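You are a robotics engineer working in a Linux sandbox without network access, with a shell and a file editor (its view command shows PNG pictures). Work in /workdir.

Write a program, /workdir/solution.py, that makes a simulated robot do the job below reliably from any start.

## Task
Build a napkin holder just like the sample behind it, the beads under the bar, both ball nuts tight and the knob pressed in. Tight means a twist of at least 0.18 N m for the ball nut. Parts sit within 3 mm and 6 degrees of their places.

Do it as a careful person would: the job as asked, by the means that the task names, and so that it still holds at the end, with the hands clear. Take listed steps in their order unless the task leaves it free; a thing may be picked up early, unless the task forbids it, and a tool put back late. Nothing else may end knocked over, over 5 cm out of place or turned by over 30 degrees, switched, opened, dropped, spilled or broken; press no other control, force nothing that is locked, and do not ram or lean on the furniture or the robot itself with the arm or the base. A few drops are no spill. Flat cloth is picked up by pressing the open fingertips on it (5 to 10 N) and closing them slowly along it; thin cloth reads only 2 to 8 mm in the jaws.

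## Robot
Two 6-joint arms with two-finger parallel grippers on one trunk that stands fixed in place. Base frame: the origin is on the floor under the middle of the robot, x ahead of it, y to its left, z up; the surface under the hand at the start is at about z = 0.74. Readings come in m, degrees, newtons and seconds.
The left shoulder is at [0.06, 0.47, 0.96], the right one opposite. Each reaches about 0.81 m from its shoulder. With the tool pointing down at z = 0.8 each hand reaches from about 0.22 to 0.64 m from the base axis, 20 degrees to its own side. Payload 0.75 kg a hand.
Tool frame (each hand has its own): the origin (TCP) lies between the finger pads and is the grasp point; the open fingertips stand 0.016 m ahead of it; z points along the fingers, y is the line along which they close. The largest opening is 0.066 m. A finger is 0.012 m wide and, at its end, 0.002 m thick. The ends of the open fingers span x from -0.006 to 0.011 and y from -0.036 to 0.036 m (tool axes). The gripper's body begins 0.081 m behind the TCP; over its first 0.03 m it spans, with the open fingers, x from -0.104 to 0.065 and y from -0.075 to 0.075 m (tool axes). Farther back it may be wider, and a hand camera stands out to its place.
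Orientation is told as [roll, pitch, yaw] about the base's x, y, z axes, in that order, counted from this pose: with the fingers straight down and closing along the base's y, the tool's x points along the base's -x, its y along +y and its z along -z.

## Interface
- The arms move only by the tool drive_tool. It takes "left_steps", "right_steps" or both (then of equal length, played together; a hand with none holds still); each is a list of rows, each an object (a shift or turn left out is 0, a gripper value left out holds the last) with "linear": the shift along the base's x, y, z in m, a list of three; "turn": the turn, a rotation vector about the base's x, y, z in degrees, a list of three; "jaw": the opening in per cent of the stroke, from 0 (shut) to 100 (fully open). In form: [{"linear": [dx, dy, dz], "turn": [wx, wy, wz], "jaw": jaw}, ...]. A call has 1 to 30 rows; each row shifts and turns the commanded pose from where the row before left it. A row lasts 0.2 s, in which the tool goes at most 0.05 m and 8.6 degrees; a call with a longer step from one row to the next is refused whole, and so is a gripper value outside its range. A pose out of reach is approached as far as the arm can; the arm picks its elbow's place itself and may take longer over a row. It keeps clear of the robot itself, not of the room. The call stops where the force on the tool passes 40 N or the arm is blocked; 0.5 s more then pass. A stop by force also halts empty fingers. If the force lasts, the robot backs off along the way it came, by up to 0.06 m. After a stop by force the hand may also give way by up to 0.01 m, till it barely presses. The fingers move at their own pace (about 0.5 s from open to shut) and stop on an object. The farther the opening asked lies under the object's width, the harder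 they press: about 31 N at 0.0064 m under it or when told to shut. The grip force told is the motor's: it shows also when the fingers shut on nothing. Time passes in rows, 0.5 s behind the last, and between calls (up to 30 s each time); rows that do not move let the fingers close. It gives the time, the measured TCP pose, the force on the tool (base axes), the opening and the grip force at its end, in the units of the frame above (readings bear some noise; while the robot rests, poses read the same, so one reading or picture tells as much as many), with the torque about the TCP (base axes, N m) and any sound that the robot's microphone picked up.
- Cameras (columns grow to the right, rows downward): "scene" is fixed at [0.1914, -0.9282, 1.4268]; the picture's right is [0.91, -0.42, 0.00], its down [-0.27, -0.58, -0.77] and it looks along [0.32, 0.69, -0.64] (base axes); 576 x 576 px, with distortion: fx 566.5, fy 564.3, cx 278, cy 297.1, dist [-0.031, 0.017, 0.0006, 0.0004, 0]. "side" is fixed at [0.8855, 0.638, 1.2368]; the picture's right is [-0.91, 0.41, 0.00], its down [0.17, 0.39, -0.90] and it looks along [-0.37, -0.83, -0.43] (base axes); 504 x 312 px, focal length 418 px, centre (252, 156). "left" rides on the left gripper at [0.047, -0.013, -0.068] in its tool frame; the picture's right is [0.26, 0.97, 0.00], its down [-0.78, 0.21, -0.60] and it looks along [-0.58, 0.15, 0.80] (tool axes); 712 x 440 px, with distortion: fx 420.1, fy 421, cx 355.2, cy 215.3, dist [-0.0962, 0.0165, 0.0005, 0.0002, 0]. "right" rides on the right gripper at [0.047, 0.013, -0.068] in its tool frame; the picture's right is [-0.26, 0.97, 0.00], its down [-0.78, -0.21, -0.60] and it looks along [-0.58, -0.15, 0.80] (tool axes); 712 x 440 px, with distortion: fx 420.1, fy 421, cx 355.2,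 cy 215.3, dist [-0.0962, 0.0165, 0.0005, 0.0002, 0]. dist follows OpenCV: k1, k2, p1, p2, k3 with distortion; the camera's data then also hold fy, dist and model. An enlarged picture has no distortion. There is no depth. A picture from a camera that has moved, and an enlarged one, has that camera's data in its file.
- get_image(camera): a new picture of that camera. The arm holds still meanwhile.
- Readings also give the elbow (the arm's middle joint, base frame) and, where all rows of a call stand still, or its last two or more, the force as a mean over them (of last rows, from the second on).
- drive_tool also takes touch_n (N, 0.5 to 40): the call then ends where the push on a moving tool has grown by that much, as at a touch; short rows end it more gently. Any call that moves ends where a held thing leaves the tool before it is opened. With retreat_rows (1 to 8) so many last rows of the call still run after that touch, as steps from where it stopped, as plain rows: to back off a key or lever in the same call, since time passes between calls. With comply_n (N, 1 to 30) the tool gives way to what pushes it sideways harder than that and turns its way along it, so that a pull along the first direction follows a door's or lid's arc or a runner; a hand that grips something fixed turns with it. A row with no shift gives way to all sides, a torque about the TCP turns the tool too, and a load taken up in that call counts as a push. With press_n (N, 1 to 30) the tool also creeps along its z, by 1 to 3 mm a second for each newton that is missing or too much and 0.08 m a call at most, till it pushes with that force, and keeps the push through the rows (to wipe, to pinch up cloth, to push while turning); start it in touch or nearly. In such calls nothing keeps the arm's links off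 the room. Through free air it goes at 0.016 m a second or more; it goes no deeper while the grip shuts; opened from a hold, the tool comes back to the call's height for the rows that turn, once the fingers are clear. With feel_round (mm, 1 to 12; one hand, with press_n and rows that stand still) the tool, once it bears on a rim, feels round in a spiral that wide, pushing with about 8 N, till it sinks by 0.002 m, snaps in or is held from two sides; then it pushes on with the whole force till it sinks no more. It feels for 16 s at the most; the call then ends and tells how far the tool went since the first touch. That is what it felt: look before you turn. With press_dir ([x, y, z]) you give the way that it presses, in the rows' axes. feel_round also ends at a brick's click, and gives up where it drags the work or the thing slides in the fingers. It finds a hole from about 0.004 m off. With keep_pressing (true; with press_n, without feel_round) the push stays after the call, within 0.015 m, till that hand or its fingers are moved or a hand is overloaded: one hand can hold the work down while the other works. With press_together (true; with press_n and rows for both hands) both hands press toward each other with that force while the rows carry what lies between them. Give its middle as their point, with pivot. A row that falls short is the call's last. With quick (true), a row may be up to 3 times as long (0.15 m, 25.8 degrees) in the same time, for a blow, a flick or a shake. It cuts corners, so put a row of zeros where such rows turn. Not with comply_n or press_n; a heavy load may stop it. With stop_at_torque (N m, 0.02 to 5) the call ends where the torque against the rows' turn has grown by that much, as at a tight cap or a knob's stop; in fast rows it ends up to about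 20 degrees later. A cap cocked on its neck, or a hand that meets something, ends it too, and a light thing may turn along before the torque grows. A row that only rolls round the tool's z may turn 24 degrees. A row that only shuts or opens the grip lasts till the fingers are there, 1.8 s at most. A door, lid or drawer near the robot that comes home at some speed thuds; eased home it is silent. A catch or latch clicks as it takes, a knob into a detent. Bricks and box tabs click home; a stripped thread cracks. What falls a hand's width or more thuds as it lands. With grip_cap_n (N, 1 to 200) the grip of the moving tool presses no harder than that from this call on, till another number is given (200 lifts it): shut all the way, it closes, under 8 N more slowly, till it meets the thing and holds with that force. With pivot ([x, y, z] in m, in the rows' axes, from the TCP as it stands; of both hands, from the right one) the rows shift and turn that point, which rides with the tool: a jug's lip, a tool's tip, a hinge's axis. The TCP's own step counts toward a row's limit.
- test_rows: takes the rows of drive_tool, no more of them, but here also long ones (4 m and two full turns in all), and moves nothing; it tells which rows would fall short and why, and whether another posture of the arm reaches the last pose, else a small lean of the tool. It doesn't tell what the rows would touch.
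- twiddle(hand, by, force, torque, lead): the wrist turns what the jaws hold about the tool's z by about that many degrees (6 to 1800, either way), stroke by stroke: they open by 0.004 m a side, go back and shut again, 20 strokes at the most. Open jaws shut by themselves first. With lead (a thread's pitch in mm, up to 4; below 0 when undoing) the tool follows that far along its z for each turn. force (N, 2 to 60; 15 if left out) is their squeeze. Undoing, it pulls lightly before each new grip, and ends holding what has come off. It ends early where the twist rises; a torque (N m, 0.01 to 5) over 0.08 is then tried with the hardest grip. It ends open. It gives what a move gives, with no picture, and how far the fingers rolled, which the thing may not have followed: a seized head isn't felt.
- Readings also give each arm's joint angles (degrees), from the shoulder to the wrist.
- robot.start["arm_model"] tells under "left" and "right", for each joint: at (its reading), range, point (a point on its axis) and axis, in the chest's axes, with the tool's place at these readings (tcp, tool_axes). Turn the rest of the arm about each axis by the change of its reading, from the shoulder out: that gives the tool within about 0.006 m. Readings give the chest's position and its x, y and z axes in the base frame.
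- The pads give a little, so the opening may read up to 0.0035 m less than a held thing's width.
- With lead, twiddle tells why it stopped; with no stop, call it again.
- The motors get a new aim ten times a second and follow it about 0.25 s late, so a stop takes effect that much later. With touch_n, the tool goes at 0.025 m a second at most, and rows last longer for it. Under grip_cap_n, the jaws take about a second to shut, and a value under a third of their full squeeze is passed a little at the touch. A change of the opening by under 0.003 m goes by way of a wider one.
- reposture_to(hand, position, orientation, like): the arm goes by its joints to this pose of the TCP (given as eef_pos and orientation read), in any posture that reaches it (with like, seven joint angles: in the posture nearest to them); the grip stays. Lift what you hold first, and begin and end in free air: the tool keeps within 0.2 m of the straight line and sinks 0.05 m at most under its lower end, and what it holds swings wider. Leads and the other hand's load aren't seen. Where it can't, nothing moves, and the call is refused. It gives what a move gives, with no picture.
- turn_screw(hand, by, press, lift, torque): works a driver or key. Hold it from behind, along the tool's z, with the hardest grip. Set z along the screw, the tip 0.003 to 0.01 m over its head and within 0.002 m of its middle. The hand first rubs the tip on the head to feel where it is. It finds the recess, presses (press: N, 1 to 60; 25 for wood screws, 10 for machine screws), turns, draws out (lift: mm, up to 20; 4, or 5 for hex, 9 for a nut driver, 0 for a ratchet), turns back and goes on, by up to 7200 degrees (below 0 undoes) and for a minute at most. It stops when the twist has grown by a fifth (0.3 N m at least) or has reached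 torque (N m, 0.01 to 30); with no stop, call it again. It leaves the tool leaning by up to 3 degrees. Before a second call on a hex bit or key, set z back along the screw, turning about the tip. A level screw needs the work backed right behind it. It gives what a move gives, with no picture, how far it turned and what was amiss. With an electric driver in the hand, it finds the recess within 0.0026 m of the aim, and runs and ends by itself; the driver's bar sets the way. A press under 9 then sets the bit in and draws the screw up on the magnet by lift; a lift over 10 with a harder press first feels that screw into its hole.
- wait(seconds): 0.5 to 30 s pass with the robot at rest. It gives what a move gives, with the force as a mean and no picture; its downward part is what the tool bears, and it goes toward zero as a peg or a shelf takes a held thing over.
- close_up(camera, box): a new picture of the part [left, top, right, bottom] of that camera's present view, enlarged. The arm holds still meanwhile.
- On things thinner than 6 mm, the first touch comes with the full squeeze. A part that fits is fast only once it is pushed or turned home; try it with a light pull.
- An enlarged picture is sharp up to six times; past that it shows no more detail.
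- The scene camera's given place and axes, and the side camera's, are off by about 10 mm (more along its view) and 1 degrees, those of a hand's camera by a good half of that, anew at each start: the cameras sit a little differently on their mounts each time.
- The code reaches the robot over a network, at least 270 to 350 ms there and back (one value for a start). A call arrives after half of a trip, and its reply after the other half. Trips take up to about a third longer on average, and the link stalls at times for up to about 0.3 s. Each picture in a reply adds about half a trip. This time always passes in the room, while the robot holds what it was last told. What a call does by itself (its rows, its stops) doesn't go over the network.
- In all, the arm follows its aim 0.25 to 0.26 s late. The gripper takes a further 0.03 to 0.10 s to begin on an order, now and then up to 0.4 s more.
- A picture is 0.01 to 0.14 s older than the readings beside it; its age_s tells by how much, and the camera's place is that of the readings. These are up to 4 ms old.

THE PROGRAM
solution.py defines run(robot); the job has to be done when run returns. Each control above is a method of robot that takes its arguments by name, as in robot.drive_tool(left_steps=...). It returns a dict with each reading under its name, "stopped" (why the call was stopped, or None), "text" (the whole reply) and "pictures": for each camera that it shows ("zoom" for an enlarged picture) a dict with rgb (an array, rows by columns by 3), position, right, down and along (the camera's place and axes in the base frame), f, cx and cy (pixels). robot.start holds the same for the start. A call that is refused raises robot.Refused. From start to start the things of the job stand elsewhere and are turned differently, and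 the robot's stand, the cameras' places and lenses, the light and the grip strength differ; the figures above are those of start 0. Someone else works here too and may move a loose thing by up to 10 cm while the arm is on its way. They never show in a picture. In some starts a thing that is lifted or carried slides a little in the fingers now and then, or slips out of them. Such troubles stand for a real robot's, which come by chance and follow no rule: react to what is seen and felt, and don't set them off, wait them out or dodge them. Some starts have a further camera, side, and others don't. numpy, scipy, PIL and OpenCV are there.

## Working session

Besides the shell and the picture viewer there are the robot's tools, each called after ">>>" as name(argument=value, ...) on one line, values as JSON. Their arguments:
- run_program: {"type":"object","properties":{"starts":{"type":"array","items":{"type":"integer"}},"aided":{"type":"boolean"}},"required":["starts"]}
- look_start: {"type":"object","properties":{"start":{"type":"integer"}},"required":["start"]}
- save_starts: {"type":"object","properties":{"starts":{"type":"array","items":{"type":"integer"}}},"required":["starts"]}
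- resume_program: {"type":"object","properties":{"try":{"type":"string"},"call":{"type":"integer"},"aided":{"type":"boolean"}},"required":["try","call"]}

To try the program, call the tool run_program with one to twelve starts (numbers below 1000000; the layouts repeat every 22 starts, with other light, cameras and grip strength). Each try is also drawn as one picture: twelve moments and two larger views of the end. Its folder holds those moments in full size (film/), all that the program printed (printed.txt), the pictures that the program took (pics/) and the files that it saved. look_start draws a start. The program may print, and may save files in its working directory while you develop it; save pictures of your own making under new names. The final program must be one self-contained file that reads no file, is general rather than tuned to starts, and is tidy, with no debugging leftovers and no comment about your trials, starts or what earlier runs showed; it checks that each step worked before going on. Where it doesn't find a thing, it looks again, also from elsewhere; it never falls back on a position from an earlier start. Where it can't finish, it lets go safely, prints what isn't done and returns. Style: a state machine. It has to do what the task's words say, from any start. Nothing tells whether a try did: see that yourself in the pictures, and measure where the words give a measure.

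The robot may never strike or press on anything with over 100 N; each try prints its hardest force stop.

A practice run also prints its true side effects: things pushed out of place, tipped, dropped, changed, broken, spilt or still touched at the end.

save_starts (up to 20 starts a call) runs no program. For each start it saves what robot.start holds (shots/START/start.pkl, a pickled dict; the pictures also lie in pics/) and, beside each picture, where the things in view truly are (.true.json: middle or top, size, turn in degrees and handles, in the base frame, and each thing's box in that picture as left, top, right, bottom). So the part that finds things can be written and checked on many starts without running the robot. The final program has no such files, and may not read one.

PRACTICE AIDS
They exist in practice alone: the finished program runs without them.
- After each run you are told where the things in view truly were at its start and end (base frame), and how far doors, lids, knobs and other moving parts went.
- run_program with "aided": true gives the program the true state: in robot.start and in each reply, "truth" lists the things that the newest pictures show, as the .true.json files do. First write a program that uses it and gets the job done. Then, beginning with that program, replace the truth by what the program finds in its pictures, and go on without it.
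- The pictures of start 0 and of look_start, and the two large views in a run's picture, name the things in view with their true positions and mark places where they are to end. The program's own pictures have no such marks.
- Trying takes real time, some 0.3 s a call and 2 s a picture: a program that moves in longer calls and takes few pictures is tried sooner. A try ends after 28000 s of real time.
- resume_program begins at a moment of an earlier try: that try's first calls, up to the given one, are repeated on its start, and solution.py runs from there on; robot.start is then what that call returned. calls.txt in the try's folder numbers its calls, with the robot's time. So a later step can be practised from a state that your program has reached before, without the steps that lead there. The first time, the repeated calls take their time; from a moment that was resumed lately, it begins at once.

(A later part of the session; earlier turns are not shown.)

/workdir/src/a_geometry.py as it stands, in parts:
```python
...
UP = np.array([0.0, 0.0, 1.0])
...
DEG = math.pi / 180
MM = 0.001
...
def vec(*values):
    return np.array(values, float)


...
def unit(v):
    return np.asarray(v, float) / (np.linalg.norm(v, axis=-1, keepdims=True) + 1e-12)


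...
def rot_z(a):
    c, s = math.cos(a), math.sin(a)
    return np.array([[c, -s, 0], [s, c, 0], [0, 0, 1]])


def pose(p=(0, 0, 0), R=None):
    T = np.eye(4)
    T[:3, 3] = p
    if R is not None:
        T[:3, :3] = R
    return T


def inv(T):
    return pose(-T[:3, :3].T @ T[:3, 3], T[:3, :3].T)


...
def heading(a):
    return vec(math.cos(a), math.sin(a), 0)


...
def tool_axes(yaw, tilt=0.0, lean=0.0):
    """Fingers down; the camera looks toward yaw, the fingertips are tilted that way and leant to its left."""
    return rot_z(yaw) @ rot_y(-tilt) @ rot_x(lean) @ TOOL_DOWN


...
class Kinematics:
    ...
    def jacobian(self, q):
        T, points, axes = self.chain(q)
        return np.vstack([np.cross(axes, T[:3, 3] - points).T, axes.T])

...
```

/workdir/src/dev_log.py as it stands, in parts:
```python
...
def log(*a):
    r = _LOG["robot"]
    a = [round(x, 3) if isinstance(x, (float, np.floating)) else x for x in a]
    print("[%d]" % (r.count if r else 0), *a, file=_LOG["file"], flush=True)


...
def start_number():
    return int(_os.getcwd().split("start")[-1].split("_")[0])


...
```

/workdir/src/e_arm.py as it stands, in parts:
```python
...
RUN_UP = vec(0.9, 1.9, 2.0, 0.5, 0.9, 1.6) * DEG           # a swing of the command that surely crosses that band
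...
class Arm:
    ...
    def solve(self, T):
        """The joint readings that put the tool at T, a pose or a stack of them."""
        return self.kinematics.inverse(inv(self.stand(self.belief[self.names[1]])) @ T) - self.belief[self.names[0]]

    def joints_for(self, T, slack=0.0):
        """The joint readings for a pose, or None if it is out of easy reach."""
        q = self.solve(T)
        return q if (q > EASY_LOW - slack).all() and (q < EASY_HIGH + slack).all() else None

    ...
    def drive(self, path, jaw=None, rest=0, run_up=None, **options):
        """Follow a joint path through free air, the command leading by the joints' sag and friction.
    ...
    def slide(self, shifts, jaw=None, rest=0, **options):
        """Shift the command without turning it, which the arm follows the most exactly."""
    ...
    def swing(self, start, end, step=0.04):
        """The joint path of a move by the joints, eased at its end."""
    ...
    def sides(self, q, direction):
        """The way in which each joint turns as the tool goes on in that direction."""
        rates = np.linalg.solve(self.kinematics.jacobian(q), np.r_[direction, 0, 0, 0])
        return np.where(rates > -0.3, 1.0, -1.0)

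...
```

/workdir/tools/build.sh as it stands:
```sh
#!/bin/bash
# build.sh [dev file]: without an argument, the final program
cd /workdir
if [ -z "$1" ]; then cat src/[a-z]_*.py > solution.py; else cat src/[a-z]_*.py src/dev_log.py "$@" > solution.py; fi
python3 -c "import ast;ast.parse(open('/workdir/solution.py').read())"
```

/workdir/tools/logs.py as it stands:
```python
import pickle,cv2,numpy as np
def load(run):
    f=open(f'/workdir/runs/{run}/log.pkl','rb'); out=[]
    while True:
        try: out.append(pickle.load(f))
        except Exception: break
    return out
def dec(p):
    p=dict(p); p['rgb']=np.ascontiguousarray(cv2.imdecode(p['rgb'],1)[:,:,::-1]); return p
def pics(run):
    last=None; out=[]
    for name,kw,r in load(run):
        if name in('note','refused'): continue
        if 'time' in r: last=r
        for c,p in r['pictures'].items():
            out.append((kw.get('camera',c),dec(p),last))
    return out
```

```bash
cd /workdir; ls runs | tail -8; sed -n '/STATE choose/,$p' runs/015_start21/out.txt | cut -c1-170 | head -150
```

```text
014_start19
014_start20
014_start21
014_start3
015_start13
015_start18
015_start21
015_start28
[34] STATE choose t=56 cpu=14
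[34] MOVE bead right 1.9/3.0 True [0.31 0.14 0.76] [ 0.35 -0.15  0.76]
[34] STATE pick t=56 cpu=14
[34] go right [0.31 0.14 0.78] room 20 1 2
[36] look right
[36] refind bead 0.69 0.70/85 [ 1.13  0.91 -0.06  1.59  1.09  0.  ]
[36]   other 0.85 0.70 0.70/87 [ 1.3   0.93 -0.25  0.14  0.02  0.05]
[41] poise [ 0.72 -0.74  0.4  -0.81  0.22  0.31]
[42] down [ 1.13  0.85  2.97 -0.35  0.12 -0.16] [ 0.3 -0.3  1.2]
[42] TROUBLE the fingers did not get down beside the bead
[42] STATE recover t=89 cpu=14
[42] STATE take_stock t=89 cpu=14
[42] go right [ 0.26 -0.57  1.05] room 28 4 1
[57] STATE choose t=98 cpu=15
[57] MOVE bead left 1.6/3.2 True [0.31 0.15 0.76] [ 0.35 -0.15  0.76]
[57] STATE pick t=98 cpu=15
[57] go left [0.31 0.14 0.78] room 30 1 2
[59] look left
[59] refind bead 0.67 0.69/102 [-1.97  0.98 -0.19  0.23 -2.56 -0.18]
[59]   other 0.83 0.69 0.69/101 [-2.44  0.2   0.48 -1.51 -1.31 -0.63]
[64] poise [-0.47  0.83 -0.38  0.36  0.15 -0.09]
[65] down [-0.78  1.89 -0.41  0.63  0.25 -0.21] [-2.4  1.9  1. ]
[66] grip 17.0 26.9 [-0.35  0.67 -0.86  0.06 -0.02  0.03] [-0.2  0.6  2. ]
[67] STATE carry t=125 cpu=15
[67] go left [ 0.35 -0.14  0.87] room 37 6 2
[69] look left base 0.97/367/8 tray 1.00/116/6
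[69] hold bead [(0.8, 93)] [ 0.98 -0.17 -0.58 -0.14  0.83  0.08]
[73] poise [ 0.47 -0.04 -0.45  0.11 -0.28 -0.06]
[74] look left base 0.97/413/2 tray 0.99/111/10
[74] hold bead [(0.8, 93)] [ 0.12 -0.02 -0.06 -0.06  0.22  0.04]
[77] aimed [-0.29  1.19 -0.18  0.89 -0.05 -0.11]
[78] probe [-0.39  0.8  -1.94  0.62 -0.08 -0.08] [-0.7 -2.1  5.8]
[83] poise [-0.19  1.18 -5.    0.43  0.21  0.18]
[84] look left base 0.97/410/19 tray 0.99/108/9
[84] hold bead [(0.81, 94)] [ 0.23 -0.05 -0.23 -0.02  0.3   0.01]
[87] aimed [ 1.84 -1.37 10.28  0.46  0.18  0.81]
[88] probe [ 2.28 -2.51 -1.11  0.13  0.08  0.79] [ 0.1 -0.3  5.4]
[93] poise [ 0.45  0.71 -0.92  0.14 -0.09 -0.2 ]
[93] aimed [-0.07  1.56  3.08  0.14 -0.09 -0.2 ]
[94] probe [ 0.71 -0.31 -0.99 -0.45 -0.35 -0.22] [ 0.6 -1.4  5.6]
[98] poise [-0.26 -0.45 -1.09  0.12 -0.27  0.07]
[98] aimed [-0.78 -1.33  2.91  0.12 -0.27  0.07]
[99] probe [ 0.42 -2.6  -0.72 -0.54 -0.52  0.07] [ 0.5 -3.4  6.6]
[104] poise [-0.55  0.31 -1.03  0.32  0.   -0.25]
[104] aimed [ 0.45  0.29  2.97  0.32  0.   -0.25]
[105] probe [ 1.01 -0.88  0.85 -0.23 -0.24 -0.27] [ 0. -1.  2.]
[110] poise [ 1.33  0.79 -1.58  0.29 -0.02  0.15]
[110] aimed [-0.17  0.75  2.42  0.29 -0.02  0.15]
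[111] probe [-0.    0.1  -0.84 -0.12 -0.23  0.08] [ 0.2 -2.7  3. ]
[116] poise [ 0.46  0.62 -2.36  0.4  -0.24  0.06]
[116] aimed [ 1.2  -0.71  1.64  0.4  -0.24  0.06]
[117] probe [ 1.73 -1.73 -0.56 -0.11 -0.49  0.07] [ 0.4 -0.9  2.7]
[122] poise [ 0.17 -2.14  5.22  0.07  0.07 -0.02]
[122] aimed [ 0.9  -0.84  9.22  0.07  0.07 -0.02]
[123] probe [ 0.96 -1.61 -0.87 -0.35 -0.09 -0.15] [ 0.9 -1.8  5.1]
[128] poise [-0.26  0.37 -2.41  0.38 -0.21 -0.05]
[128] aimed [-0.49 -1.86  1.59  0.38 -0.21 -0.05]
[129] probe [ 0.39 -2.35 -1.   -0.08 -0.41 -0.02] [ 0.8 -2.1  3.5]
[131] poise [-0.26  0.2  -1.12  0.01 -0.28 -0.09]
[131] aimed [ 1.7   1.12  2.88  0.01 -0.28 -0.09]
[132] probe [ 2.26 -0.19 -0.56 -0.28 -0.36 -0.03] [-4.2  6.3  3.9]
[134] poise [-0.02  0.06 -1.85  0.43  0.05 -0.04]
[134] aimed [-1.82  1.27  2.15  0.43  0.05 -0.04]
[135] probe [-0.85  0.3  -0.64  0.05 -0.21  0.03] [0.2 0.2 3.7]
[136] TROUBLE the bead does not go in
[136] STATE recover t=261 cpu=16
[136] STATE choose t=261 cpu=16
[136] MOVE bead left 0.0/1.4 True [ 0.34 -0.14  0.85] [ 0.35 -0.14  0.76]
[136] STATE carry t=261 cpu=16
[136] go left [ 0.35 -0.14  0.87] room 22 2 1
[138] look left loosened base 0.96/353/3 tray 0.99/129/5
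[138] hold bead [(0.8, 93), (0.81, 93)] [-0.08  0.   -0.   -0.33 -0.2   0.22]
[142] poise [ 0.29  0.46 -0.43  0.56  0.16  0.37]
[143] look left base 0.97/410/2 tray 0.99/103/7
[143] hold bead [(0.81, 93)] [-0.07  0.06  0.28  0.02  0.38 -0.01]
[146] aimed [0.54 0.06 5.24 1.04 0.35 0.38]
[147] probe [ 0.87 -1.2   1.89  0.36  0.14  0.28] [ 0.6 -1.2  1.3]
[152] poise [ 0.39 -0.66  3.55  0.19 -0.08  0.12]
[153] look left base 0.96/410/4 tray 0.99/102/4
[153] hold bead [(0.83, 95)] [ 0.01 -0.01 -0.06 -0.07 -0.33  0.05]
[154] aimed [-0.19  0.03  3.3  -0.05 -0.21  0.14]
[155] probe [ 0.02 -0.42 -1.23 -0.48 -0.4   0.06] [-0.9  1.4  6.1]
[160] poise [-0.69 -0.92  0.91 -0.02 -0.08 -0.21]
[160] aimed [-1.2  -0.06  4.91 -0.02 -0.08 -0.21]
[161] probe [-0.01 -0.74 -0.83 -0.46 -0.32 -0.27] [-0.3  0.1  4.5]
[163] poise [ 0.29  0.4   0.65 -0.02  0.18  0.18]
[163] aimed [-0.19 -0.47  4.65 -0.02  0.18  0.18]
[164] probe [ 0.81 -1.39 -1.13 -0.49 -0.24  0.08] [ 0.7 -1.7  7. ]
[169] poise [ 1.11 -0.49  4.47  0.39 -0.14 -0.16]
[169] aimed [ 2.09 -0.52  8.47  0.39 -0.14 -0.16]
[170] probe [ 2.04 -0.67 -0.96  0.08 -0.29 -0.24] [ 1.1 -0.7  2.9]
[175] poise [-0.07  0.23 -1.72  0.33  0.01  0.05]
[175] aimed [-1.57  0.18  2.28  0.33  0.01  0.05]
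[176] probe [-1.31 -0.42 -0.98 -0.03 -0.17 -0.05] [-1.6  2.2  4.7]
[181] poise [-1.06 -0.54  0.31  0.22  0.1   0.  ]
[181] aimed [-0.28 -1.85  4.31  0.22  0.1   0.  ]
[182] probe [ 0.2  -2.98 -0.85 -0.38 -0.15  0.01] [ 0.5 -1.3  6. ]
[187] poise [-0.11 -0.84  0.52  0.3  -0.08 -0.04]
[187] aimed [ 0.61  0.44  4.52  0.3  -0.08 -0.04]
[188] probe [ 1.14 -0.72 -1.09 -0.18 -0.33 -0.08] [ 0.2 -2.   5.7]
[193] poise [ 0.38  0.64 -1.99  0.39  0.23  0.31]
[193] aimed [ 0.2  -1.59  2.01  0.39  0.23  0.31]
[194] probe [ 0.48 -2.24 -0.83  0.07  0.1   0.3 ] [-0.2 -0.9  2.9]
[199] poise [ 0.22 -0.41  1.33  0.45  0.05 -0.08]
[199] aimed [ 2.22  0.47  5.33  0.45  0.05 -0.08]
[200] probe [ 2.73 -0.97 -1.14 -0.11 -0.14 -0.15] [-0.4 -1.1  4.1]
[204] poise [-0.51 -0.11  0.11  0.23 -0.22  0.18]
[204] aimed [-2.34  1.11  4.11  0.23 -0.22  0.18]
[205] probe [-1.06  0.24 -1.38 -0.07 -0.31  0.24] [0.1 0.3 7.3]
[206] TROUBLE the bead does not go in
[206] STATE recover t=397 cpu=17
[206] STATE choose t=397 cpu=17
[206] MOVE bead left 0.0/1.3 True [ 0.34 -0.14  0.85] [ 0.34 -0.14  0.76]
[206] STATE carry t=397 cpu=17
[206] go left [ 0.34 -0.14  0.87] room 22 2 1
[208] look left loosened base 0.96/360/5 tray 0.99/120/4
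[208] hold bead [(0.84, 92)] [ 0.04 -0.01 -0.1  -0.16 -0.12  0.11]
[212] poise [0.41 0.09 0.04 0.45 0.16 0.04]
[213] look left base 0.96/408/3 tray 0.99/94/3
[213] hold bead [(0.81, 94)] [-0.02  0.04  0.18 -0.1   0.53  0.07]
[214] aimed [0.   0.35 3.09 1.33 0.42 0.1 ]
[215] probe [ 0.99 -1.35 -1.09  0.71  0.1   0.07] [ 1.4 -1.2  2.9]
[219] poise [-0.26 -0.39  0.34  0.15  0.08 -0.02]
[220] look left base 0.97/406/3 tray 0.98/96/2
[220] hold bead [(0.82, 95)] [ 0.06 -0.03 -0.06 -0.18  0.21  0.12]
[223] aimed [ 1.48 -0.22  6.24  0.61  0.01  0.01]
[224] probe [ 1.68 -0.87 -1.22  0.18 -0.13  0.02] [ 0.4 -1.3  4.3]
[227] poise [-0.24  0.13 -2.08  0.32  0.34 -0.07]
[227] aimed [-0.71  0.96  1.92  0.32  0.34 -0.07]
[228] probe [-0.3   0.4  -1.49  0.06  0.18 -0.06] [0.  0.7 5.2]
[233] poise [-0.51 -0.6  -0.27  0.14 -0.05  0.19]
[233] aimed [-1.   -1.49  3.73  0.14 -0.05  0.19]
[234] probe [-0.48 -2.63 -0.94 -0.36 -0.25  0.23] [ 1.7 -2.   4.9]
[239] poise [ 0.22  0.73 -2.64  0.69  0.26 -0.09]
[239] aimed [ 1.25  0.67  1.36  0.69  0.26 -0.09]
[240] probe [ 1.65  0.02 -0.95  0.29  0.08 -0.07] [ 0.6 -1.7  0.8]
[245] poise [-0.11 -0.26  0.44  0.02  0.07 -0.01]
[245] aimed [-1.6  -0.28  4.44  0.02  0.07 -0.01]
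[246] probe [-0.63 -1.09  1.24 -0.58 -0.19 -0.06] [ 0.5 -1.2  1.8]
[251] poise [-2.19 -0.38 -4.26  0.48  0.03 -0.18]
[251] aimed [-1.42 -1.72 -0.26  0.48  0.03 -0.18]
[252] probe [-0.54 -2.23 -1.41  0.07 -0.16 -0.2 ] [ 0.9 -2.9  2.9]
[254] poise [-0.37 -0.09  0.68 -0.25  0.04 -0.01]
[254] aimed [ 0.36  1.25  4.68 -0.25  0.04 -0.01]
[255] probe [ 1.78  0.21 -1.36 -0.36 -0.19  0.14] [-1.   2.2  5. ]
[260] poise [ 1.95 -0.08  1.34  0.22  0.24  0.27]
[260] aimed [ 1.77 -2.3   5.34  0.22  0.24  0.27]
[261] probe [ 2.8  -3.68 -0.95 -0.26 -0.02  0.41] [-0.1 -1.1  4.3]
[263] poise [ 0.07  0.   -2.08  0.04 -0.03 -0.12]
[263] aimed [ 2.06  0.93  1.92  0.04 -0.03 -0.12]
```

```bash
cd /workdir; cat tools/lib.py; cat > tools/t_calls.py <<'EOF'
"""t_calls.py run first last [hand]: commanded shift and measured change per call"""
import sys, pickle, numpy as np
np.set_printoptions(linewidth=220, suppress=True, precision=1)
run, a, b = sys.argv[1], int(sys.argv[2]), int(sys.argv[3])
f = open(f"/workdir/runs/{run}/log.pkl", "rb"); n = -1; last = {}
while True:
    try: name, kw, r = pickle.load(f)
    except EOFError: break
    if name in ("note", "refused"): continue
    n += 1
    hand = "left" if "left_steps" in kw or kw.get("hand") == "left" else "right"
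    if a <= n <= b and "left_eef_pos" in r and name != "start":
        rows = kw.get(hand + "_steps", [])
        lin = np.sum([x.get("linear", [0, 0, 0]) for x in rows] + [[0, 0, 0]], 0) * 1e3; tr = np.sum([x.get("turn", [0, 0, 0]) for x in rows] + [[0, 0, 0]], 0)
        d = (np.array(r[hand + "_eef_pos"]) - last[hand + "_eef_pos"]) * 1e3
        print(n, hand[0], len(rows), "cmd", lin, tr, "got", d, "q", np.delete(np.array(r[hand + "_joint angles"]), 2), "F", np.array(r[hand + "_force"]), "w%.1f" % (r[hand + "_gripper_width"] * 1e3), "t%.1f" % r["time"], r["stopped"] or "")
        if len(sys.argv) > 4: print("    ", [l for l in r["text"].split("\n") if not l.startswith(("left_", "right_", "chest", "time"))])
    if "left_eef_pos" in r: last = r
EOF
python3 tools/t_calls.py 015_start21 35 42 x; python3 tools/t_calls.py 015_start21 68 94
```

```text
import sys,time,os
sys.path.insert(0,'/workdir/tools')
from logs import *; from mont import mont
for _f in sorted(os.listdir('/workdir/src')):
    if _f[1]=='_' and _f.endswith('.py'): exec(compile(open('/workdir/src/'+_f).read(),_f,'exec'))
exec(open('/workdir/src/dev_log.py').read())
U6=np.array([1e3,1e3,1e3,1/DEG,1/DEG,1/DEG])
def draw(view,members,T,others=(),im=None,col=(0,255,0),sc=2,gamma=0.6):
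    if im is None:
        im=cv2.resize(view.rgb[:,:,::-1],None,fx=sc,fy=sc,interpolation=cv2.INTER_CUBIC); im=np.ascontiguousarray((255*(im/255.)**gamma).astype(np.uint8))
    P,N,s,o=contour(view,members,T,others,3.0)
    if len(P):
        for p in view.project(apply(T,P)): cv2.circle(im,tuple(np.round(((p+.5)*sc-.5)*16).astype(int).tolist()),int(10*max(1,sc/2)),col,-1,cv2.LINE_AA,4)
    return im
def reading(r,h): return pose(r[h+'_eef_pos'],Rotation.from_euler('xyz',r[h+'_orientation'],degrees=True).as_matrix()@TOOL_DOWN)
from scipy.spatial import cKDTree
def dense(view,members,T):
    eye=apply(inv(T),view.T[:3,3]); Ps=[];Ns=[]
    for sh,M in members:
        P,N,_=sh.outline(apply(inv(M),eye)); Ps.append(apply(M,P)); Ns.append(N@M[:3,:3].T)
    P=np.vstack(Ps); N=unit(((np.vstack(Ns)@T[:3,:3].T)@view.T[:3,:3])[:,:2])
    return view.project(apply(T,P)),N
def fit_params(make,G,keys,data,iters=4,reach=3,eps=5e-5,verbose=True):
    """data: list of [view,T,cov,others,extra]; make(G,extra)->members"""
    G=dict(G)
    for it in range(iters):
        A=np.eye(len(keys))/0.003**2; b=np.zeros(len(keys)); sup=[]
        cache={}
        for d in data:
            view,T,cov,others,ex=d
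            key=repr(ex)
            if key not in cache: cache[key]=(make(G,ex),[make({**G,k:G[k]+eps},ex) for k in keys])
            mem,alts=cache[key]
            f=refine(view,mem,T,T,cov,others,(reach,3),3.0); d[1]=T=f.T; sup.append(f.support)
            P,N,S,_=contour(view,mem,T,others,3.0)
            if len(P)<6: continue
            px,J=pixel_rates(view,T,P,N); off,bel=edge_candidates(view,px,N,S,reach)
            like=bel*np.exp(-.5*(off/(reach*.5))**2); tot=like.sum(1); w=tot/(tot+.15); r=(like*off).sum(1)/(tot+1e-9)
            Jg=[]
            for m in alts:
                q,n=dense(view,m,T)
                i=cKDTree(np.c_[q,n*6]).query(np.c_[px,N*6])[1]
                dd=((q[i]-px)*n[i]).sum(1); dd[np.abs(dd)>1.5]=0
                Jg.append(dd/eps)
            Jg=np.array(Jg).T
            Hpp=(J*w[:,None]).T@J+np.linalg.inv(cov); Hpg=(J*w[:,None]).T@Jg
            A+=(Jg*w[:,None]).T@Jg-Hpg.T@np.linalg.solve(Hpp,Hpg)
            b+=Jg.T@(w*r)-Hpg.T@np.linalg.solve(Hpp,J.T@(w*r))
        x=np.linalg.solve(A,b)
        for k,v in zip(keys,x): G[k]+=v
        if verbose and it in(0,iters-1): print('sup %.3f'%np.mean(sup),' '.join('%s=%.2f'%(k,G[k]*1e3) for k in keys))
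    return G
def darkmask(v):
    return cv2.dilate((cv2.morphologyEx(((v.smooth.max(2)<45)&(np.ptp(v.smooth,axis=2)<9)).astype(np.uint8),cv2.MORPH_OPEN,np.ones((15,15)))),np.ones((7,7)))>0
def topview(v,z,x0,x1,y0,y1,res):
    xs=np.arange(x1,x0,-res); ys=np.arange(y1,y0,-res)
    X,Y=np.meshgrid(xs,ys,indexing='ij')
    px=v.project(np.c_[X.ravel(),Y.ravel(),np.full(X.size,z)]).reshape(*X.shape,2).astype(np.float32)
    return cv2.remap(v.rgb[:,:,::-1].copy(),px[...,0],px[...,1],cv2.INTER_CUBIC)
def rawview(f):
    import json
    j=json.load(open(f+'.json')); j['rgb']=cv2.imread(f+'.png')[:,:,::-1]; return View(j)
35 r 29 cmd [  40.   725.3 -228.1] [ -2.2 -37.2 165.5] got [  40.2  720.8 -230.8] q [ 68.1  51.8  58.6   3.5  37.6 -15.4] F [1.  0.5 0.3] w29.4 t75.8 
     ["right joints allow a turn about the tool's z of: [190.0, -160.0]"]
37 r 1 cmd [0. 0. 0.] [0 0 0] got [-0.2 -1.  -1.7] q [ 68.1  51.8  58.8   3.4  37.5 -15.5] F [ 0.2 -0.7  1.7] w28.2 t78.1 
     ["right joints allow a turn about the tool's z of: [190.0, -160.0]"]
38 r 7 cmd [  2.    1.1 -30. ] [1.2 1.5 0.4] got [  5.7   1.6 -29.6] q [ 67.   55.2  58.2   7.9  34.3 -19.1] F [0.2 1.  1.9] w28.2 t80.4 
     ["right joints allow a turn about the tool's z of: [190.0, -150.0]"]
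39 r 7 cmd [-3.7 -0.2  0.3] [0. 0. 0.] got [-5.  -1.8 -4.2] q [ 67.4  55.1  59.3   7.7  33.8 -19. ] F [ 0.9 -1.3  0.9] w28.2 t82.7 
     ["right joints allow a turn about the tool's z of: [190.0, -150.0]"]
40 r 7 cmd [1.6 1.9 5.2] [0. 0. 0.] got [1.6 1.1 4.2] q [ 67.2  55.1  58.4   7.6  35.  -19.3] F [ 0.6 -0.8  1.1] w28.2 t84.9 
     ["right joints allow a turn about the tool's z of: [190.0, -150.0]"]
41 r 7 cmd [-0.3  1.3  1.3] [0. 0. 0.] got [0.5 0.4 1.3] q [ 67.2  55.1  58.    7.5  35.4 -19.1] F [-1.9 -5.2  0.6] w28.2 t87.1 
     ["right joints allow a turn about the tool's z of: [190.0, -150.0]"]
42 r 6 cmd [ -0.4   0.  -22.4] [0. 0. 0.] got [  0.2   1.5 -19.5] q [ 67.3  57.2  58.    7.9  32.8 -19.2] F [ 0.3 -0.3  1.2] w28.2 t89.1 
     ["right joints allow a turn about the tool's z of: [190.0, -150.0]"]
68 l 25 cmd [  46.2 -288.2  107.9] [ -23.6    4.8 -110.6] got [  47.1 -292.7  113.9] q [63.7 51.9 44.4  2.8 52.  -1.3] F [ 0.6 -1.6  2.2] w16.8 t130.9 
70 l 5 cmd [  1.5   1.1 -21.8] [-0.5 -0.   0.6] got [  1.3   1.9 -21.4] q [63.5 52.  48.6  3.  47.2 -1.3] F [ 0.4 -1.5  2.2] w16.8 t133.6 
71 l 7 cmd [-0.6 -1.  -0.1] [0. 0. 0.] got [-1.1  0.  -1.5] q [63.6 52.  48.8  2.8 47.  -1.1] F [-0.4 -1.2  0.8] w16.8 t135.7 
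72 l 7 cmd [ 0.2 -1.   1.2] [0. 0. 0.] got [ 1.  -1.3  1.6] q [63.6 52.4 47.9  2.7 47.5 -1. ] F [ 0.6 -1.6  1.4] w16.8 t138.0 
73 l 7 cmd [-0.5  0.2  0.1] [0. 0. 0.] got [-0.3  0.1 -0.5] q [63.6 52.4 47.9  2.7 47.6 -1. ] F [ 0.6 -2.1  1.4] w16.8 t140.2 
75 l 7 cmd [-0.2  0.7  0.2] [0. 0. 0.] got [-1.2  2.1 -6.3] q [63.6 52.4 48.9  2.7 47.  -1.1] F [ 2.2 -3.9  0.9] w16.8 t143.1 
76 l 7 cmd [ 0.7 -1.7  6.5] [0. 0. 0.] got [ 1.1 -3.6 12.6] q [63.7 52.5 46.4  2.7 48.9 -0.9] F [ 0.7 -0.6  2.5] w16.8 t145.4 
77 l 7 cmd [ 0.   2.3 -6.3] [0. 0. 0.] got [-0.4  2.9 -9.5] q [63.6 52.6 48.1  2.6 47.8 -1. ] F [ 1.9 -2.9  1.6] w16.8 t147.6 
78 l 3 cmd [ 0.1  0.  -5.3] [0. 0. 0.] got [-0.2  0.  -2.2] q [63.6 52.6 48.5  2.7 47.1 -1. ] F [-0.7 -2.1  5.8] w16.8 t149.0 
79 l 4 cmd [-0.2 -0.  12. ] [0. 0. 0.] got [-1.4  3.  -2. ] q [63.6 52.6 48.5  2.7 48.4 -1. ] F [-2.3  4.  -1.1] w16.8 t150.6 
80 l 5 cmd [ 0.1 -0.  -8.3] [-0.2  0.1  0.1] got [ 1.1 -3.2  4.6] q [63.7 52.2 48.7  2.7 47.2 -0.5] F [-1.4  2.3  1.6] w16.8 t152.4 
81 l 7 cmd [ 1.2 -0.7  3. ] [0. 0. 0.] got [ 2.3 -0.4  3.8] q [63.4 52.4 47.8  3.  47.8 -1. ] F [ 0.1 -1.2  1.7] w16.8 t154.6 
82 l 7 cmd [-1.5 -0.4 -0.2] [0. 0. 0.] got [-1.  -1.1  0.9] q [63.6 52.4 47.5  2.9 48.  -0.7] F [ 0.1 -1.7  1.6] w16.8 t156.8 
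83 l 7 cmd [-0.1  0.9 -1.6] [0. 0. 0.] got [-0.6  1.7 -6.4] q [63.5 52.4 48.7  3.  47.1 -0.9] F [ 2.8 -4.   3.1] w16.8 t159.1 
85 l 7 cmd [-0.9  0.4  4.6] [0. 0. 0.] got [-1.   0.9  2.6] q [63.6 52.1 48.7  2.9 47.7 -0.7] F [ 1.6 -4.2  1.2] w16.8 t161.9 
86 l 7 cmd [ 0.3 -1.1  2.4] [0. 0. 0.] got [-0.8 -0.4  2.4] q [63.7 52.1 48.2  2.8 48.2 -0.6] F [ 1.2 -3.3  1.2] w16.8 t164.2 
87 l 7 cmd [ 1.  -0.4 -0.1] [0. 0. 0.] got [ 2.3 -1.6  6. ] q [63.5 52.1 47.2  2.9 48.6 -0.8] F [ 0.4 -2.1  1.4] w16.8 t166.4 
88 l 7 cmd [  0.3   0.  -15.8] [0. 0. 0.] got [  1.   -1.3 -11.2] q [63.5 52.8 48.2  3.  46.6 -0.9] F [ 0.1 -0.3  5.4] w16.8 t168.6 
89 l 4 cmd [-0.2 -0.  12. ] [0. 0. 0.] got [-0.5  1.5  0.2] q [63.5 52.8 48.   3.  47.3 -0.9] F [ 0.7 -2.1  2.5] w16.8 t170.3 
90 l 5 cmd [-0.4  2.6 -1.5] [-0.7 -0.3 -0.8] got [-2.4  1.4  5.9] q [63.4 51.1 50.4  3.9 45.8 -2.3] F [-0.2  0.   0.2] w16.8 t172.1 
91 l 7 cmd [-0.1  0.4 -0.8] [0. 0. 0.] got [ 0.4  1.9 -3.9] q [63.4 51.1 51.   3.7 45.5 -2.4] F [ 1.3 -1.5  0.8] w16.8 t174.3 
92 l 7 cmd [-0.2 -1.3  2.7] [0. 0. 0.] got [ 0.9 -1.3  5.1] q [63.4 51.1 50.1  3.7 46.2 -2.3] F [ 1.1 -1.6  2.4] w16.8 t176.5 
93 l 7 cmd [-0.9  0.2 -2.3] [0. 0. 0.] got [-0.7  0.8 -3.2] q [63.4 51.1 50.7  3.7 45.7 -2.4] F [ 0.6 -3.9  0.5] w16.8 t178.8 
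94 l 4 cmd [ 0.1  0.  -8.6] [0. 0. 0.] got [ 0.9 -1.6 -3.8] q [63.4 51.5 51.   3.8 44.4 -2.5] F [ 0.6 -1.4  5.6] w16.8 t180.3 
```

```bash
cd /workdir; cat > exp/d2.py <<'EOF'
def dev_start(job):
    n = start_number(); arm = job.arms[n % 2]; side = math.copysign(1, arm.shoulder[1]); rng = np.random.default_rng(n)
    def go(T):
        q = arm.joints_for(T, 6 * DEG)
        if q is None: return False
        arm.drive(arm.swing(arm.planned, q), run_up=arm.sides(q, -UP)); return True
    def runup(scale):
        J = arm.kinematics.jacobian(arm.q); Ji = np.linalg.inv(J)[:3, :3]
        return np.linalg.solve(Ji, arm.sides(arm.q, -UP)[:3] * RUN_UP[:3] * scale)
    def rows(name, miss):
        if name == "A":
            s = unit(np.cross(UP, arm.T[:3, 3] - arm.shoulder))
            return [miss + 0.015 * UP - 0.007 * s, np.zeros(3), 0.007 * s - 0.003 * UP] + [-0.004 * UP] * 3
        r = runup({"B": 1.0, "C": 1.5, "D": 1.2}[name])
        fr = {"B": (0.4, 0.35, 0.25), "C": (0.3, 0.25, 0.2, 0.15, 0.1), "D": (0.4, 0.3, 0.15, 0.1, 0.05)}[name]
        return [miss - r / 2, -r / 2, np.zeros(3)] + [r * f for f in fr]
    def test():
        go(pose(arm.shoulder + vec(0.2, side * 0.1, 0.09), tool_axes(side * 1.6)))
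        a = side * 88 * DEG
        for reach, z, tilt, yaw in ((0.45, 0.87, 0, 0), (0.57, 0.87, 0, 0), (0.66, 0.87, 24, 0), (0.70, 0.87, 36, 0), (0.60, 0.80, 15, 0), (0.69, 0.80, 35, 0), (0.52, 0.87, 20, 90), (0.33, 0.81, 0, 0)):
            T = pose(vec(*(arm.shoulder + reach * heading(a))[:2], z), tool_axes(a + yaw * DEG, tilt * DEG))
            if not go(T): log("cannot", reach, z, tilt); continue
            log("POSTURE", reach, z, tilt, yaw, arm.q / DEG, "rates", np.linalg.solve(arm.kinematics.jacobian(arm.q), vec(0, 0, -0.01, 0, 0, 0)) / DEG, "runup", runup(1) * 1e3, "first", (arm.T - T)[:3, 3] * 1e3)
            R = rot_z(-a)
            for name in "ABCD":
                res = []
                for k in range(6):
                    miss = rng.uniform(-1.5, 1.5, 3) * MM; p = arm.T[:3, 3]
                    arm.slide(rows(name, miss), rest=1); res.append(R @ (arm.T[:3, 3] - p - miss) * 1e3)
                p = arm.T[:3, 3]; arm.slide([-UP * 0.003] * 3, rest=1); d = R @ (arm.T[:3, 3] - p + UP * 0.009) * 1e3
                arm.slide([UP * 0.009])
                log(" ", name, "first", res[0], "rms", np.sqrt(np.mean(np.square(res[1:]), 0)), "descent", d)
        go(pose(arm.shoulder + vec(0.2, side * 0.1, 0.09), tool_axes(side * 1.6)))
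    return test
EOF
tools/build.sh exp/d2.py
```

```text
(no output)
```

>>> run_program(starts=[21,18,40,43])

```text
start 21: the program ran to its end; ended at 587 s after 266 calls; force stops 0; side effects: none; picture: runs/016_start21/film.png
truly, at the start (base frame, m): holder base middle [0.429, -0.132, 0.796], turned 9.0 degrees; teal bead middle [0.307, 0.201, 0.762], turned -89.0 degrees; teal bead middle [0.309, 0.145, 0.762], turned -89.0 degrees; teal weight bar middle [0.555, -0.436, 0.76], turned 146.0 degrees; name plate middle [0.524, 0.122, 0.774], turned -89.0 degrees; dark spindle middle [0.452, 0.204, 0.786], turned -89.0 degrees; dark spindle middle [0.456, 0.036, 0.786], turned -89.0 degrees; dark spindle middle [0.383, 0.147, 0.786], turned -89.0 degrees; dark spindle middle [0.385, 0.091, 0.786], turned -89.0 degrees; pale spindle middle [0.453, 0.148, 0.786], turned -89.0 degrees; pale spindle middle [0.455, 0.092, 0.786], turned -89.0 degrees; pale spindle middle [0.382, 0.203, 0.786], turned -89.0 degrees; pale spindle middle [0.386, 0.035, 0.786], turned -89.0 degrees; top rail middle [0.434, -0.43, 0.762], turned -87.0 degrees; top rail middle [0.393, -0.579, 0.758], turned 87.0 degrees; brass collar middle [0.294, -0.196, 0.744], turned 146.0 degrees
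truly, at the end (base frame, m): holder base middle [0.429, -0.132, 0.796], turned 9.0 degrees; teal bead middle [0.307, 0.201, 0.762], turned -89.0 degrees; teal bead middle [0.309, 0.145, 0.762], turned -89.0 degrees; teal weight bar middle [0.555, -0.436, 0.76], turned 146.0 degrees; name plate middle [0.524, 0.122, 0.774], turned -89.0 degrees; dark spindle middle [0.452, 0.204, 0.786], turned -89.0 degrees; dark spindle middle [0.456, 0.036, 0.786], turned -89.0 degrees; dark spindle middle [0.383, 0.147, 0.786], turned -89.0 degrees; dark spindle middle [0.385, 0.091, 0.786], turned -89.0 degrees; pale spindle middle [0.453, 0.148, 0.786], turned -89.0 degrees; pale spindle middle [0.455, 0.092, 0.786], turned -89.0 degrees; pale spindle middle [0.382, 0.203, 0.786], turned -89.0 degrees; pale spindle middle [0.386, 0.035, 0.786], turned -89.0 degrees; top rail middle [0.434, -0.43, 0.762], turned -87.0 degrees; top rail middle [0.393, -0.579, 0.758], turned 87.0 degrees; brass collar middle [0.294, -0.196, 0.744], turned 146.0 degrees

start 18: the program ran to its end; ended at 605 s after 266 calls; force stops 0; side effects: none; picture: runs/016_start18/film.png
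truly, at the start (base frame, m): holder base middle [0.38, -0.099, 0.796], turned 5.0 degrees; teal bead middle [0.265, 0.253, 0.762], turned -78.0 degrees; teal bead middle [0.283, 0.194, 0.762], turned -90.0 degrees; teal weight bar middle [0.653, -0.444, 0.757], turned -78.0 degrees; name plate middle [0.497, 0.165, 0.774], turned -90.0 degrees; dark spindle middle [0.428, 0.249, 0.786], turned -90.0 degrees; dark spindle middle [0.427, 0.081, 0.786], turned -90.0 degrees; dark spindle middle [0.358, 0.194, 0.786], turned -90.0 degrees; dark spindle middle [0.357, 0.138, 0.786], turned -90.0 degrees; pale spindle middle [0.428, 0.193, 0.786], turned -90.0 degrees; pale spindle middle [0.427, 0.137, 0.786], turned -90.0 degrees; pale spindle middle [0.358, 0.25, 0.786], turned -90.0 degrees; pale spindle middle [0.357, 0.082, 0.786], turned -90.0 degrees; top rail middle [0.541, -0.394, 0.762], turned 88.0 degrees; top rail middle [0.456, -0.428, 0.762], turned 63.0 degrees; brass collar middle [0.547, 0.258, 0.744], turned 145.0 degrees
truly, at the end (base frame, m): holder base middle [0.38, -0.099, 0.796], turned 5.0 degrees; teal bead middle [0.265, 0.253, 0.762], turned -78.0 degrees; teal bead middle [0.283, 0.194, 0.762], turned -90.0 degrees; teal weight bar middle [0.653, -0.444, 0.757], turned -78.0 degrees; name plate middle [0.497, 0.165, 0.774], turned -90.0 degrees; dark spindle middle [0.428, 0.249, 0.786], turned -90.0 degrees; dark spindle middle [0.427, 0.081, 0.786], turned -90.0 degrees; dark spindle middle [0.358, 0.194, 0.786], turned -90.0 degrees; dark spindle middle [0.357, 0.138, 0.786], turned -90.0 degrees; pale spindle middle [0.428, 0.193, 0.786], turned -90.0 degrees; pale spindle middle [0.427, 0.137, 0.786], turned -90.0 degrees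; pale spindle middle [0.358, 0.25, 0.786], turned -90.0 degrees; pale spindle middle [0.357, 0.082, 0.786], turned -90.0 degrees; top rail middle [0.541, -0.394, 0.762], turned 88.0 degrees; top rail middle [0.456, -0.428, 0.762], turned 63.0 degrees; brass collar middle [0.547, 0.258, 0.744], turned 145.0 degrees

start 40: the program ran to its end; ended at 606 s after 266 calls; force stops 0; side effects: none; picture: runs/016_start40/film.png
truly, at the start (base frame, m): holder base middle [0.38, -0.099, 0.796], turned 5.0 degrees; teal bead middle [0.265, 0.253, 0.762], turned -78.0 degrees; teal bead middle [0.283, 0.194, 0.762], turned -90.0 degrees; teal weight bar middle [0.654, -0.444, 0.757], turned -78.0 degrees; name plate middle [0.497, 0.165, 0.774], turned -90.0 degrees; dark spindle middle [0.428, 0.249, 0.786], turned -90.0 degrees; dark spindle middle [0.427, 0.081, 0.786], turned -90.0 degrees; dark spindle middle [0.358, 0.194, 0.786], turned -90.0 degrees; dark spindle middle [0.357, 0.138, 0.786], turned -90.0 degrees; pale spindle middle [0.428, 0.193, 0.786], turned -90.0 degrees; pale spindle middle [0.427, 0.137, 0.786], turned -90.0 degrees; pale spindle middle [0.358, 0.25, 0.786], turned -90.0 degrees; pale spindle middle [0.357, 0.082, 0.786], turned -90.0 degrees; top rail middle [0.541, -0.393, 0.762], turned 88.0 degrees; top rail middle [0.456, -0.427, 0.762], turned 63.0 degrees; brass collar middle [0.547, 0.259, 0.744], turned 145.0 degrees
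truly, at the end (base frame, m): holder base middle [0.38, -0.099, 0.796], turned 5.0 degrees; teal bead middle [0.265, 0.253, 0.762], turned -78.0 degrees; teal bead middle [0.283, 0.194, 0.762], turned -90.0 degrees; teal weight bar middle [0.654, -0.444, 0.757], turned -78.0 degrees; name plate middle [0.497, 0.165, 0.774], turned -90.0 degrees; dark spindle middle [0.428, 0.249, 0.786], turned -90.0 degrees; dark spindle middle [0.427, 0.081, 0.786], turned -90.0 degrees; dark spindle middle [0.358, 0.194, 0.786], turned -90.0 degrees; dark spindle middle [0.357, 0.138, 0.786], turned -90.0 degrees; pale spindle middle [0.428, 0.193, 0.786], turned -90.0 degrees; pale spindle middle [0.427, 0.137, 0.786], turned -90.0 degrees; pale spindle middle [0.358, 0.25, 0.786], turned -90.0 degrees; pale spindle middle [0.357, 0.082, 0.786], turned -90.0 degrees; top rail middle [0.541, -0.393, 0.762], turned 88.0 degrees; top rail middle [0.456, -0.427, 0.762], turned 63.0 degrees; brass collar middle [0.547, 0.259, 0.744], turned 145.0 degrees

start 43: the program ran to its end; ended at 600 s after 266 calls; force stops 0; side effects: none; picture: runs/016_start43/film.png
truly, at the start (base frame, m): holder base middle [0.429, -0.132, 0.796], turned 9.0 degrees; teal bead middle [0.307, 0.201, 0.762], turned -89.0 degrees; teal bead middle [0.309, 0.145, 0.762], turned -89.0 degrees; teal weight bar middle [0.555, -0.436, 0.76], turned 146.0 degrees; name plate middle [0.524, 0.122, 0.774], turned -89.0 degrees; dark spindle middle [0.452, 0.204, 0.786], turned -89.0 degrees; dark spindle middle [0.456, 0.036, 0.786], turned -89.0 degrees; dark spindle middle [0.383, 0.147, 0.786], turned -89.0 degrees; dark spindle middle [0.385, 0.091, 0.786], turned -89.0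 degrees; pale spindle middle [0.453, 0.148, 0.786], turned -89.0 degrees; pale spindle middle [0.455, 0.092, 0.786], turned -89.0 degrees; pale spindle middle [0.382, 0.203, 0.786], turned -89.0 degrees; pale spindle middle [0.386, 0.035, 0.786], turned -89.0 degrees; top rail middle [0.434, -0.43, 0.762], turned -87.0 degrees; top rail middle [0.393, -0.579, 0.758], turned 87.0 degrees; brass collar middle [0.294, -0.196, 0.744], turned 146.0 degrees
truly, at the end (base frame, m): holder base middle [0.429, -0.132, 0.796], turned 9.0 degrees; teal bead middle [0.307, 0.201, 0.762], turned -89.0 degrees; teal bead middle [0.309, 0.145, 0.762], turned -89.0 degrees; teal weight bar middle [0.555, -0.436, 0.76], turned 146.0 degrees; name plate middle [0.524, 0.122, 0.774], turned -89.0 degrees; dark spindle middle [0.452, 0.204, 0.786], turned -89.0 degrees; dark spindle middle [0.456, 0.036, 0.786], turned -89.0 degrees; dark spindle middle [0.383, 0.147, 0.786], turned -89.0 degrees; dark spindle middle [0.385, 0.091, 0.786], turned -89.0 degrees; pale spindle middle [0.453, 0.148, 0.786], turned -89.0 degrees; pale spindle middle [0.455, 0.092, 0.786], turned -89.0 degrees; pale spindle middle [0.382, 0.203, 0.786], turned -89.0 degrees; pale spindle middle [0.386, 0.035, 0.786], turned -89.0 degrees; top rail middle [0.434, -0.43, 0.762], turned -87.0 degrees; top rail middle [0.393, -0.579, 0.758], turned 87.0 degrees; brass collar middle [0.294, -0.196, 0.744], turned 146.0 degrees
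```

```bash
cd /workdir; cat runs/016_start21/out.txt | sed 's/^\[[0-9]*\]//' | cut -c1-210; cat runs/016_start18/out.txt | sed 's/^\[[0-9]*\]//' | grep -v POSTURE | cut -c1-120
```

```text
 STATE test t=0 cpu=1
 POSTURE 0.45 0.87 0 0 [-88.3   24.9   91.74   0.21  63.23  -0.3 ] rates [-0.    0.85  0.71  0.   -1.56 -0.01] runup [  7.01   1.17 -24.23] first [-1.7   0.99  2.81]
   A first [ 0.61 -0.32 -0.42] rms [0.51 0.57 0.49] descent [0.58 0.02 0.72]
   B first [ 2.73 -1.19  8.36] rms [0.48 0.57 0.34] descent [ 0.36  0.06 -0.28]
   C first [ 5.09 -0.7  10.39] rms [0.47 0.47 0.81] descent [ 0.11  0.15 -0.15]
   D first [ 4.27 -0.86  9.16] rms [0.75 0.99 0.89] descent [-0.16  0.83 -0.96]
 POSTURE 0.57 0.87 0 0 [-88.07  51.52  44.17   0.    84.21  -0.07] rates [ 0.    0.34  1.27  0.   -1.61 -0.  ] runup [  9.04  -2.32 -29.34] first [-0.66 -0.78  0.58]
   A first [-0.86  1.02 -1.26] rms [0.78 0.54 1.53] descent [0.35 0.03 2.57]
   B first [ 0.37 -1.33  0.02] rms [1.28 0.52 2.79] descent [0.89 0.19 1.37]
   C first [ 1.91 -1.81  3.38] rms [0.52 0.65 2.47] descent [0.33 0.24 2.55]
   D first [ 2.26 -1.31  4.38] rms [1.32 0.77 3.67] descent [0.37 0.08 2.6 ]
 POSTURE 0.66 0.87 24 0 [-87.91  55.1   40.51   0.01  60.19   0.12] rates [ 0.    0.37  1.19  0.   -1.57 -0.  ] runup [  9.16  -1.74 -29.61] first [ 1.13 -0.51  1.3 ]
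   A first [0.41 0.56 0.83] rms [0.67 0.67 3.12] descent [0.41 0.06 3.03]
   B first [ 4.77 -0.03 13.79] rms [1.59 0.42 5.19] descent [0.88 0.1  4.98]
   C first [ 3.23 -0.13  9.9 ] rms [0.58 0.51 3.06] descent [-0.85  0.01  0.34]
   D first [ 2.8  -0.04  4.72] rms [0.39 0.93 1.59] descent [ 0.65 -0.16  4.26]
 POSTURE 0.7 0.87 36 0 [-88.1   57.    41.12  -0.    45.77  -0.06] rates [ 0.    0.53  0.89 -0.   -1.42  0.  ] runup [  9.15  -0.57 -29.64] first [-1.25  1.25 -0.35]
   A first [ 0.45  1.04 -2.28] rms [0.41 0.6  2.59] descent [-0.58  0.08 -0.22]
   B first [ 2.3  -0.32  9.8 ] rms [0.81 0.55 2.16] descent [-0.79  0.82 -0.74]
   C first [ 2.55 -0.01  8.38] rms [0.74 0.71 2.94] descent [ 0.39 -0.01  1.91]
   D first [ 1.64 -1.72  6.46] rms [1.09 0.29 3.09] descent [-1.14  0.87 -2.69]
 POSTURE 0.6 0.8 15 0 [-87.82  51.1   60.53   0.12  53.74  -0.18] rates [-0.    0.91  0.26  0.   -1.17 -0.  ] runup [  8.52   3.14 -27.97] first [ 2.17 -0.13 -1.73]
   A first [ 0.34 -0.32 -0.96] rms [1.2  0.78 2.55] descent [0.31 0.07 1.48]
   B first [ 2.16 -0.99  8.71] rms [0.83 0.99 1.32] descent [-0.78  0.13 -0.23]
   C first [ 2.93 -0.87  9.87] rms [0.57 0.59 0.69] descent [-0.96  0.08 -1.19]
   D first [ 4.25 -0.59 11.43] rms [0.66 0.28 0.84] descent [0.17 0.08 1.25]
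 POSTURE 0.69 0.8 35 0 [-88.02  60.47  47.35   0.09  37.24   0.12] rates [ 0.    0.97  0.04  0.   -1.02 -0.  ] runup [  8.94   3.38 -29.07] first [ 0.02 -0.37  0.47]
   A first [-0.75 -0.8  -2.47] rms [0.94 0.76 1.41] descent [1.42 0.09 4.82]
   B first [ 4.03 -0.67 11.  ] rms [0.5  0.82 1.84] descent [-0.15  0.19 -0.12]
   C first [ 1.2  -0.55  8.78] rms [0.44 0.27 1.59] descent [-0.35  0.08  0.92]
   D first [ 3.82 -1.15 10.05] rms [0.45 1.05 1.97] descent [-0.1   0.8   1.22]
 POSTURE 0.52 0.87 20 90 [ -95.71   40.29   67.77   20.39   75.55 -103.58] rates [-0.    0.7   0.73  0.13 -1.34 -0.51] runup [  8.2   -0.8  -27.35] first [-2.4  -0.25 -0.52]
   A first [-0.66  0.42 -1.01] rms [0.78 1.08 0.77] descent [ 0.2  -0.27  0.89]
   B first [ 2.94 -1.01  6.69] rms [1.24 1.09 2.33] descent [0.78 0.47 0.6 ]
   C first [ 3.82 -2.83 10.31] rms [0.93 0.66 1.13] descent [ 0.15 -0.09  1.28]
   D first [ 4.18 -0.9   8.69] rms [0.52 0.73 1.12] descent [0.64 0.12 0.29]
 POSTURE 0.33 0.81 0 0 [-87.51  14.58 124.69  -0.18  40.79   0.59] rates [-0.    1.55  0.33 -0.01 -1.87  0.01] runup [  4.89   6.57 -17.74] first [ 2.33  1.43 -1.8 ]
   A first [-0.96  0.37 -0.03] rms [1.05 0.32 0.83] descent [-0.46 -0.07  0.01]
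   B first [ 5.62 -0.27  7.24] rms [0.8  0.79 0.56] descent [ 0.62 -0.   -1.07]
   C first [ 4.96 -0.5   9.41] rms [0.63 0.64 0.81] descent [-0.16  0.16  0.52]
   D first [3.83 0.53 6.45] rms [0.43 0.47 0.44] descent [ 0.3   0.08 -0.34]
 STATE test t=0 cpu=1
   A first [ 0.95  0.56 -0.89] rms [0.61 0.6  1.15] descent [-0.67  0.11 -0.82]
   B first [4.88 0.3  9.97] rms [0.66 0.54 0.29] descent [ 0.06  0.6  -0.67]
   C first [3.87 0.5  8.36] rms [0.62 0.64 0.5 ] descent [-0.06  0.59 -0.02]
   D first [ 3.48 -0.98  9.13] rms [0.43 0.47 0.75] descent [-0.53  0.07  0.59]
   A first [-0.93 -1.79 -3.59] rms [0.48 0.53 1.82] descent [1.15 0.27 5.21]
   B first [ 4.76  0.59 12.18] rms [0.58 0.72 0.86] descent [1.06 0.02 4.08]
   C first [ 4.59 -0.54  7.77] rms [0.62 0.34 1.55] descent [-0.92  0.11 -1.3 ]
   D first [2.36 0.78 2.26] rms [0.9  0.59 2.3 ] descent [ 0.33  0.01 -0.04]
   A first [ 0.15  0.46 -3.44] rms [1.33 0.67 4.78] descent [-0.22  0.03  0.25]
   B first [ 2.3  -1.37  3.29] rms [1.05 0.84 3.24] descent [0.05 0.43 2.73]
   C first [ 2.99 -1.05  7.12] rms [0.96 1.12 4.  ] descent [ 0.32 -0.18  0.74]
   D first [2.39 0.76 7.5 ] rms [1.47 0.65 4.8 ] descent [-0.27  0.93  2.08]
   A first [-0.07 -0.36  2.55] rms [1.71 0.64 6.32] descent [0.18 0.03 1.69]
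   B first [1.11 0.22 9.43] rms [1.53 0.86 5.23] descent [-0.48  0.09 -3.61]
   C first [ 1.   -0.24  2.93] rms [1.17 0.65 4.71] descent [ 0.47 -0.    3.29]
   D first [ 2.85 -0.4  12.4 ] rms [0.41 0.53 2.55] descent [0.14 0.11 2.05]
   A first [-4.77  0.83 -7.05] rms [1.03 0.6  1.94] descent [0.74 0.75 2.99]
   B first [ 2.49 -1.37  6.86] rms [1.17 0.71 1.69] descent [0.8  0.09 2.15]
   C first [ 4.47 -0.71 10.78] rms [0.36 0.66 0.37] descent [-0.2   0.04 -1.04]
   D first [ 2.   -1.12  8.89] rms [0.51 0.72 1.37] descent [0.4  0.04 0.91]
   A first [-1.86  0.34 -3.33] rms [0.89 0.81 2.54] descent [0.21 0.   1.14]
   B first [3.55 0.4  7.48] rms [0.69 1.06 2.34] descent [ 0.62 -0.03  2.75]
   C first [ 2.11  0.61 10.02] rms [1.23 0.33 0.8 ] descent [-2.18  0.08 -3.62]
   D first [ 4.48 -1.08 10.32] rms [0.94 0.93 1.55] descent [-0.49  0.84  0.15]
   A first [-0.97  0.88 -2.57] rms [0.54 0.33 0.91] descent [-1.22 -0.07  0.83]
   B first [ 3.64 -1.32  6.43] rms [0.88 0.68 0.8 ] descent [-0.12  0.78  0.1 ]
   C first [ 2.84 -1.24  9.12] rms [0.87 0.55 1.11] descent [-1.15  0.32 -0.75]
   D first [ 3.26 -1.18  9.1 ] rms [0.5  0.66 0.79] descent [-1.07  1.58 -1.23]
   A first [-2.15  0.22 -0.63] rms [1.49 0.6  1.01] descent [ 0.97 -0.08  0.77]
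   B first [ 5.34 -1.    7.65] rms [0.99 1.08 0.66] descent [-1.06  0.05  0.36]
   C first [ 5.2  -0.46  6.69] rms [0.46 0.41 0.35] descent [0.08 0.64 0.28]
   D first [ 3.03 -1.19  7.11] rms [0.5  0.61 0.5 ] descent [-0.5  -0.03 -0.06]
```

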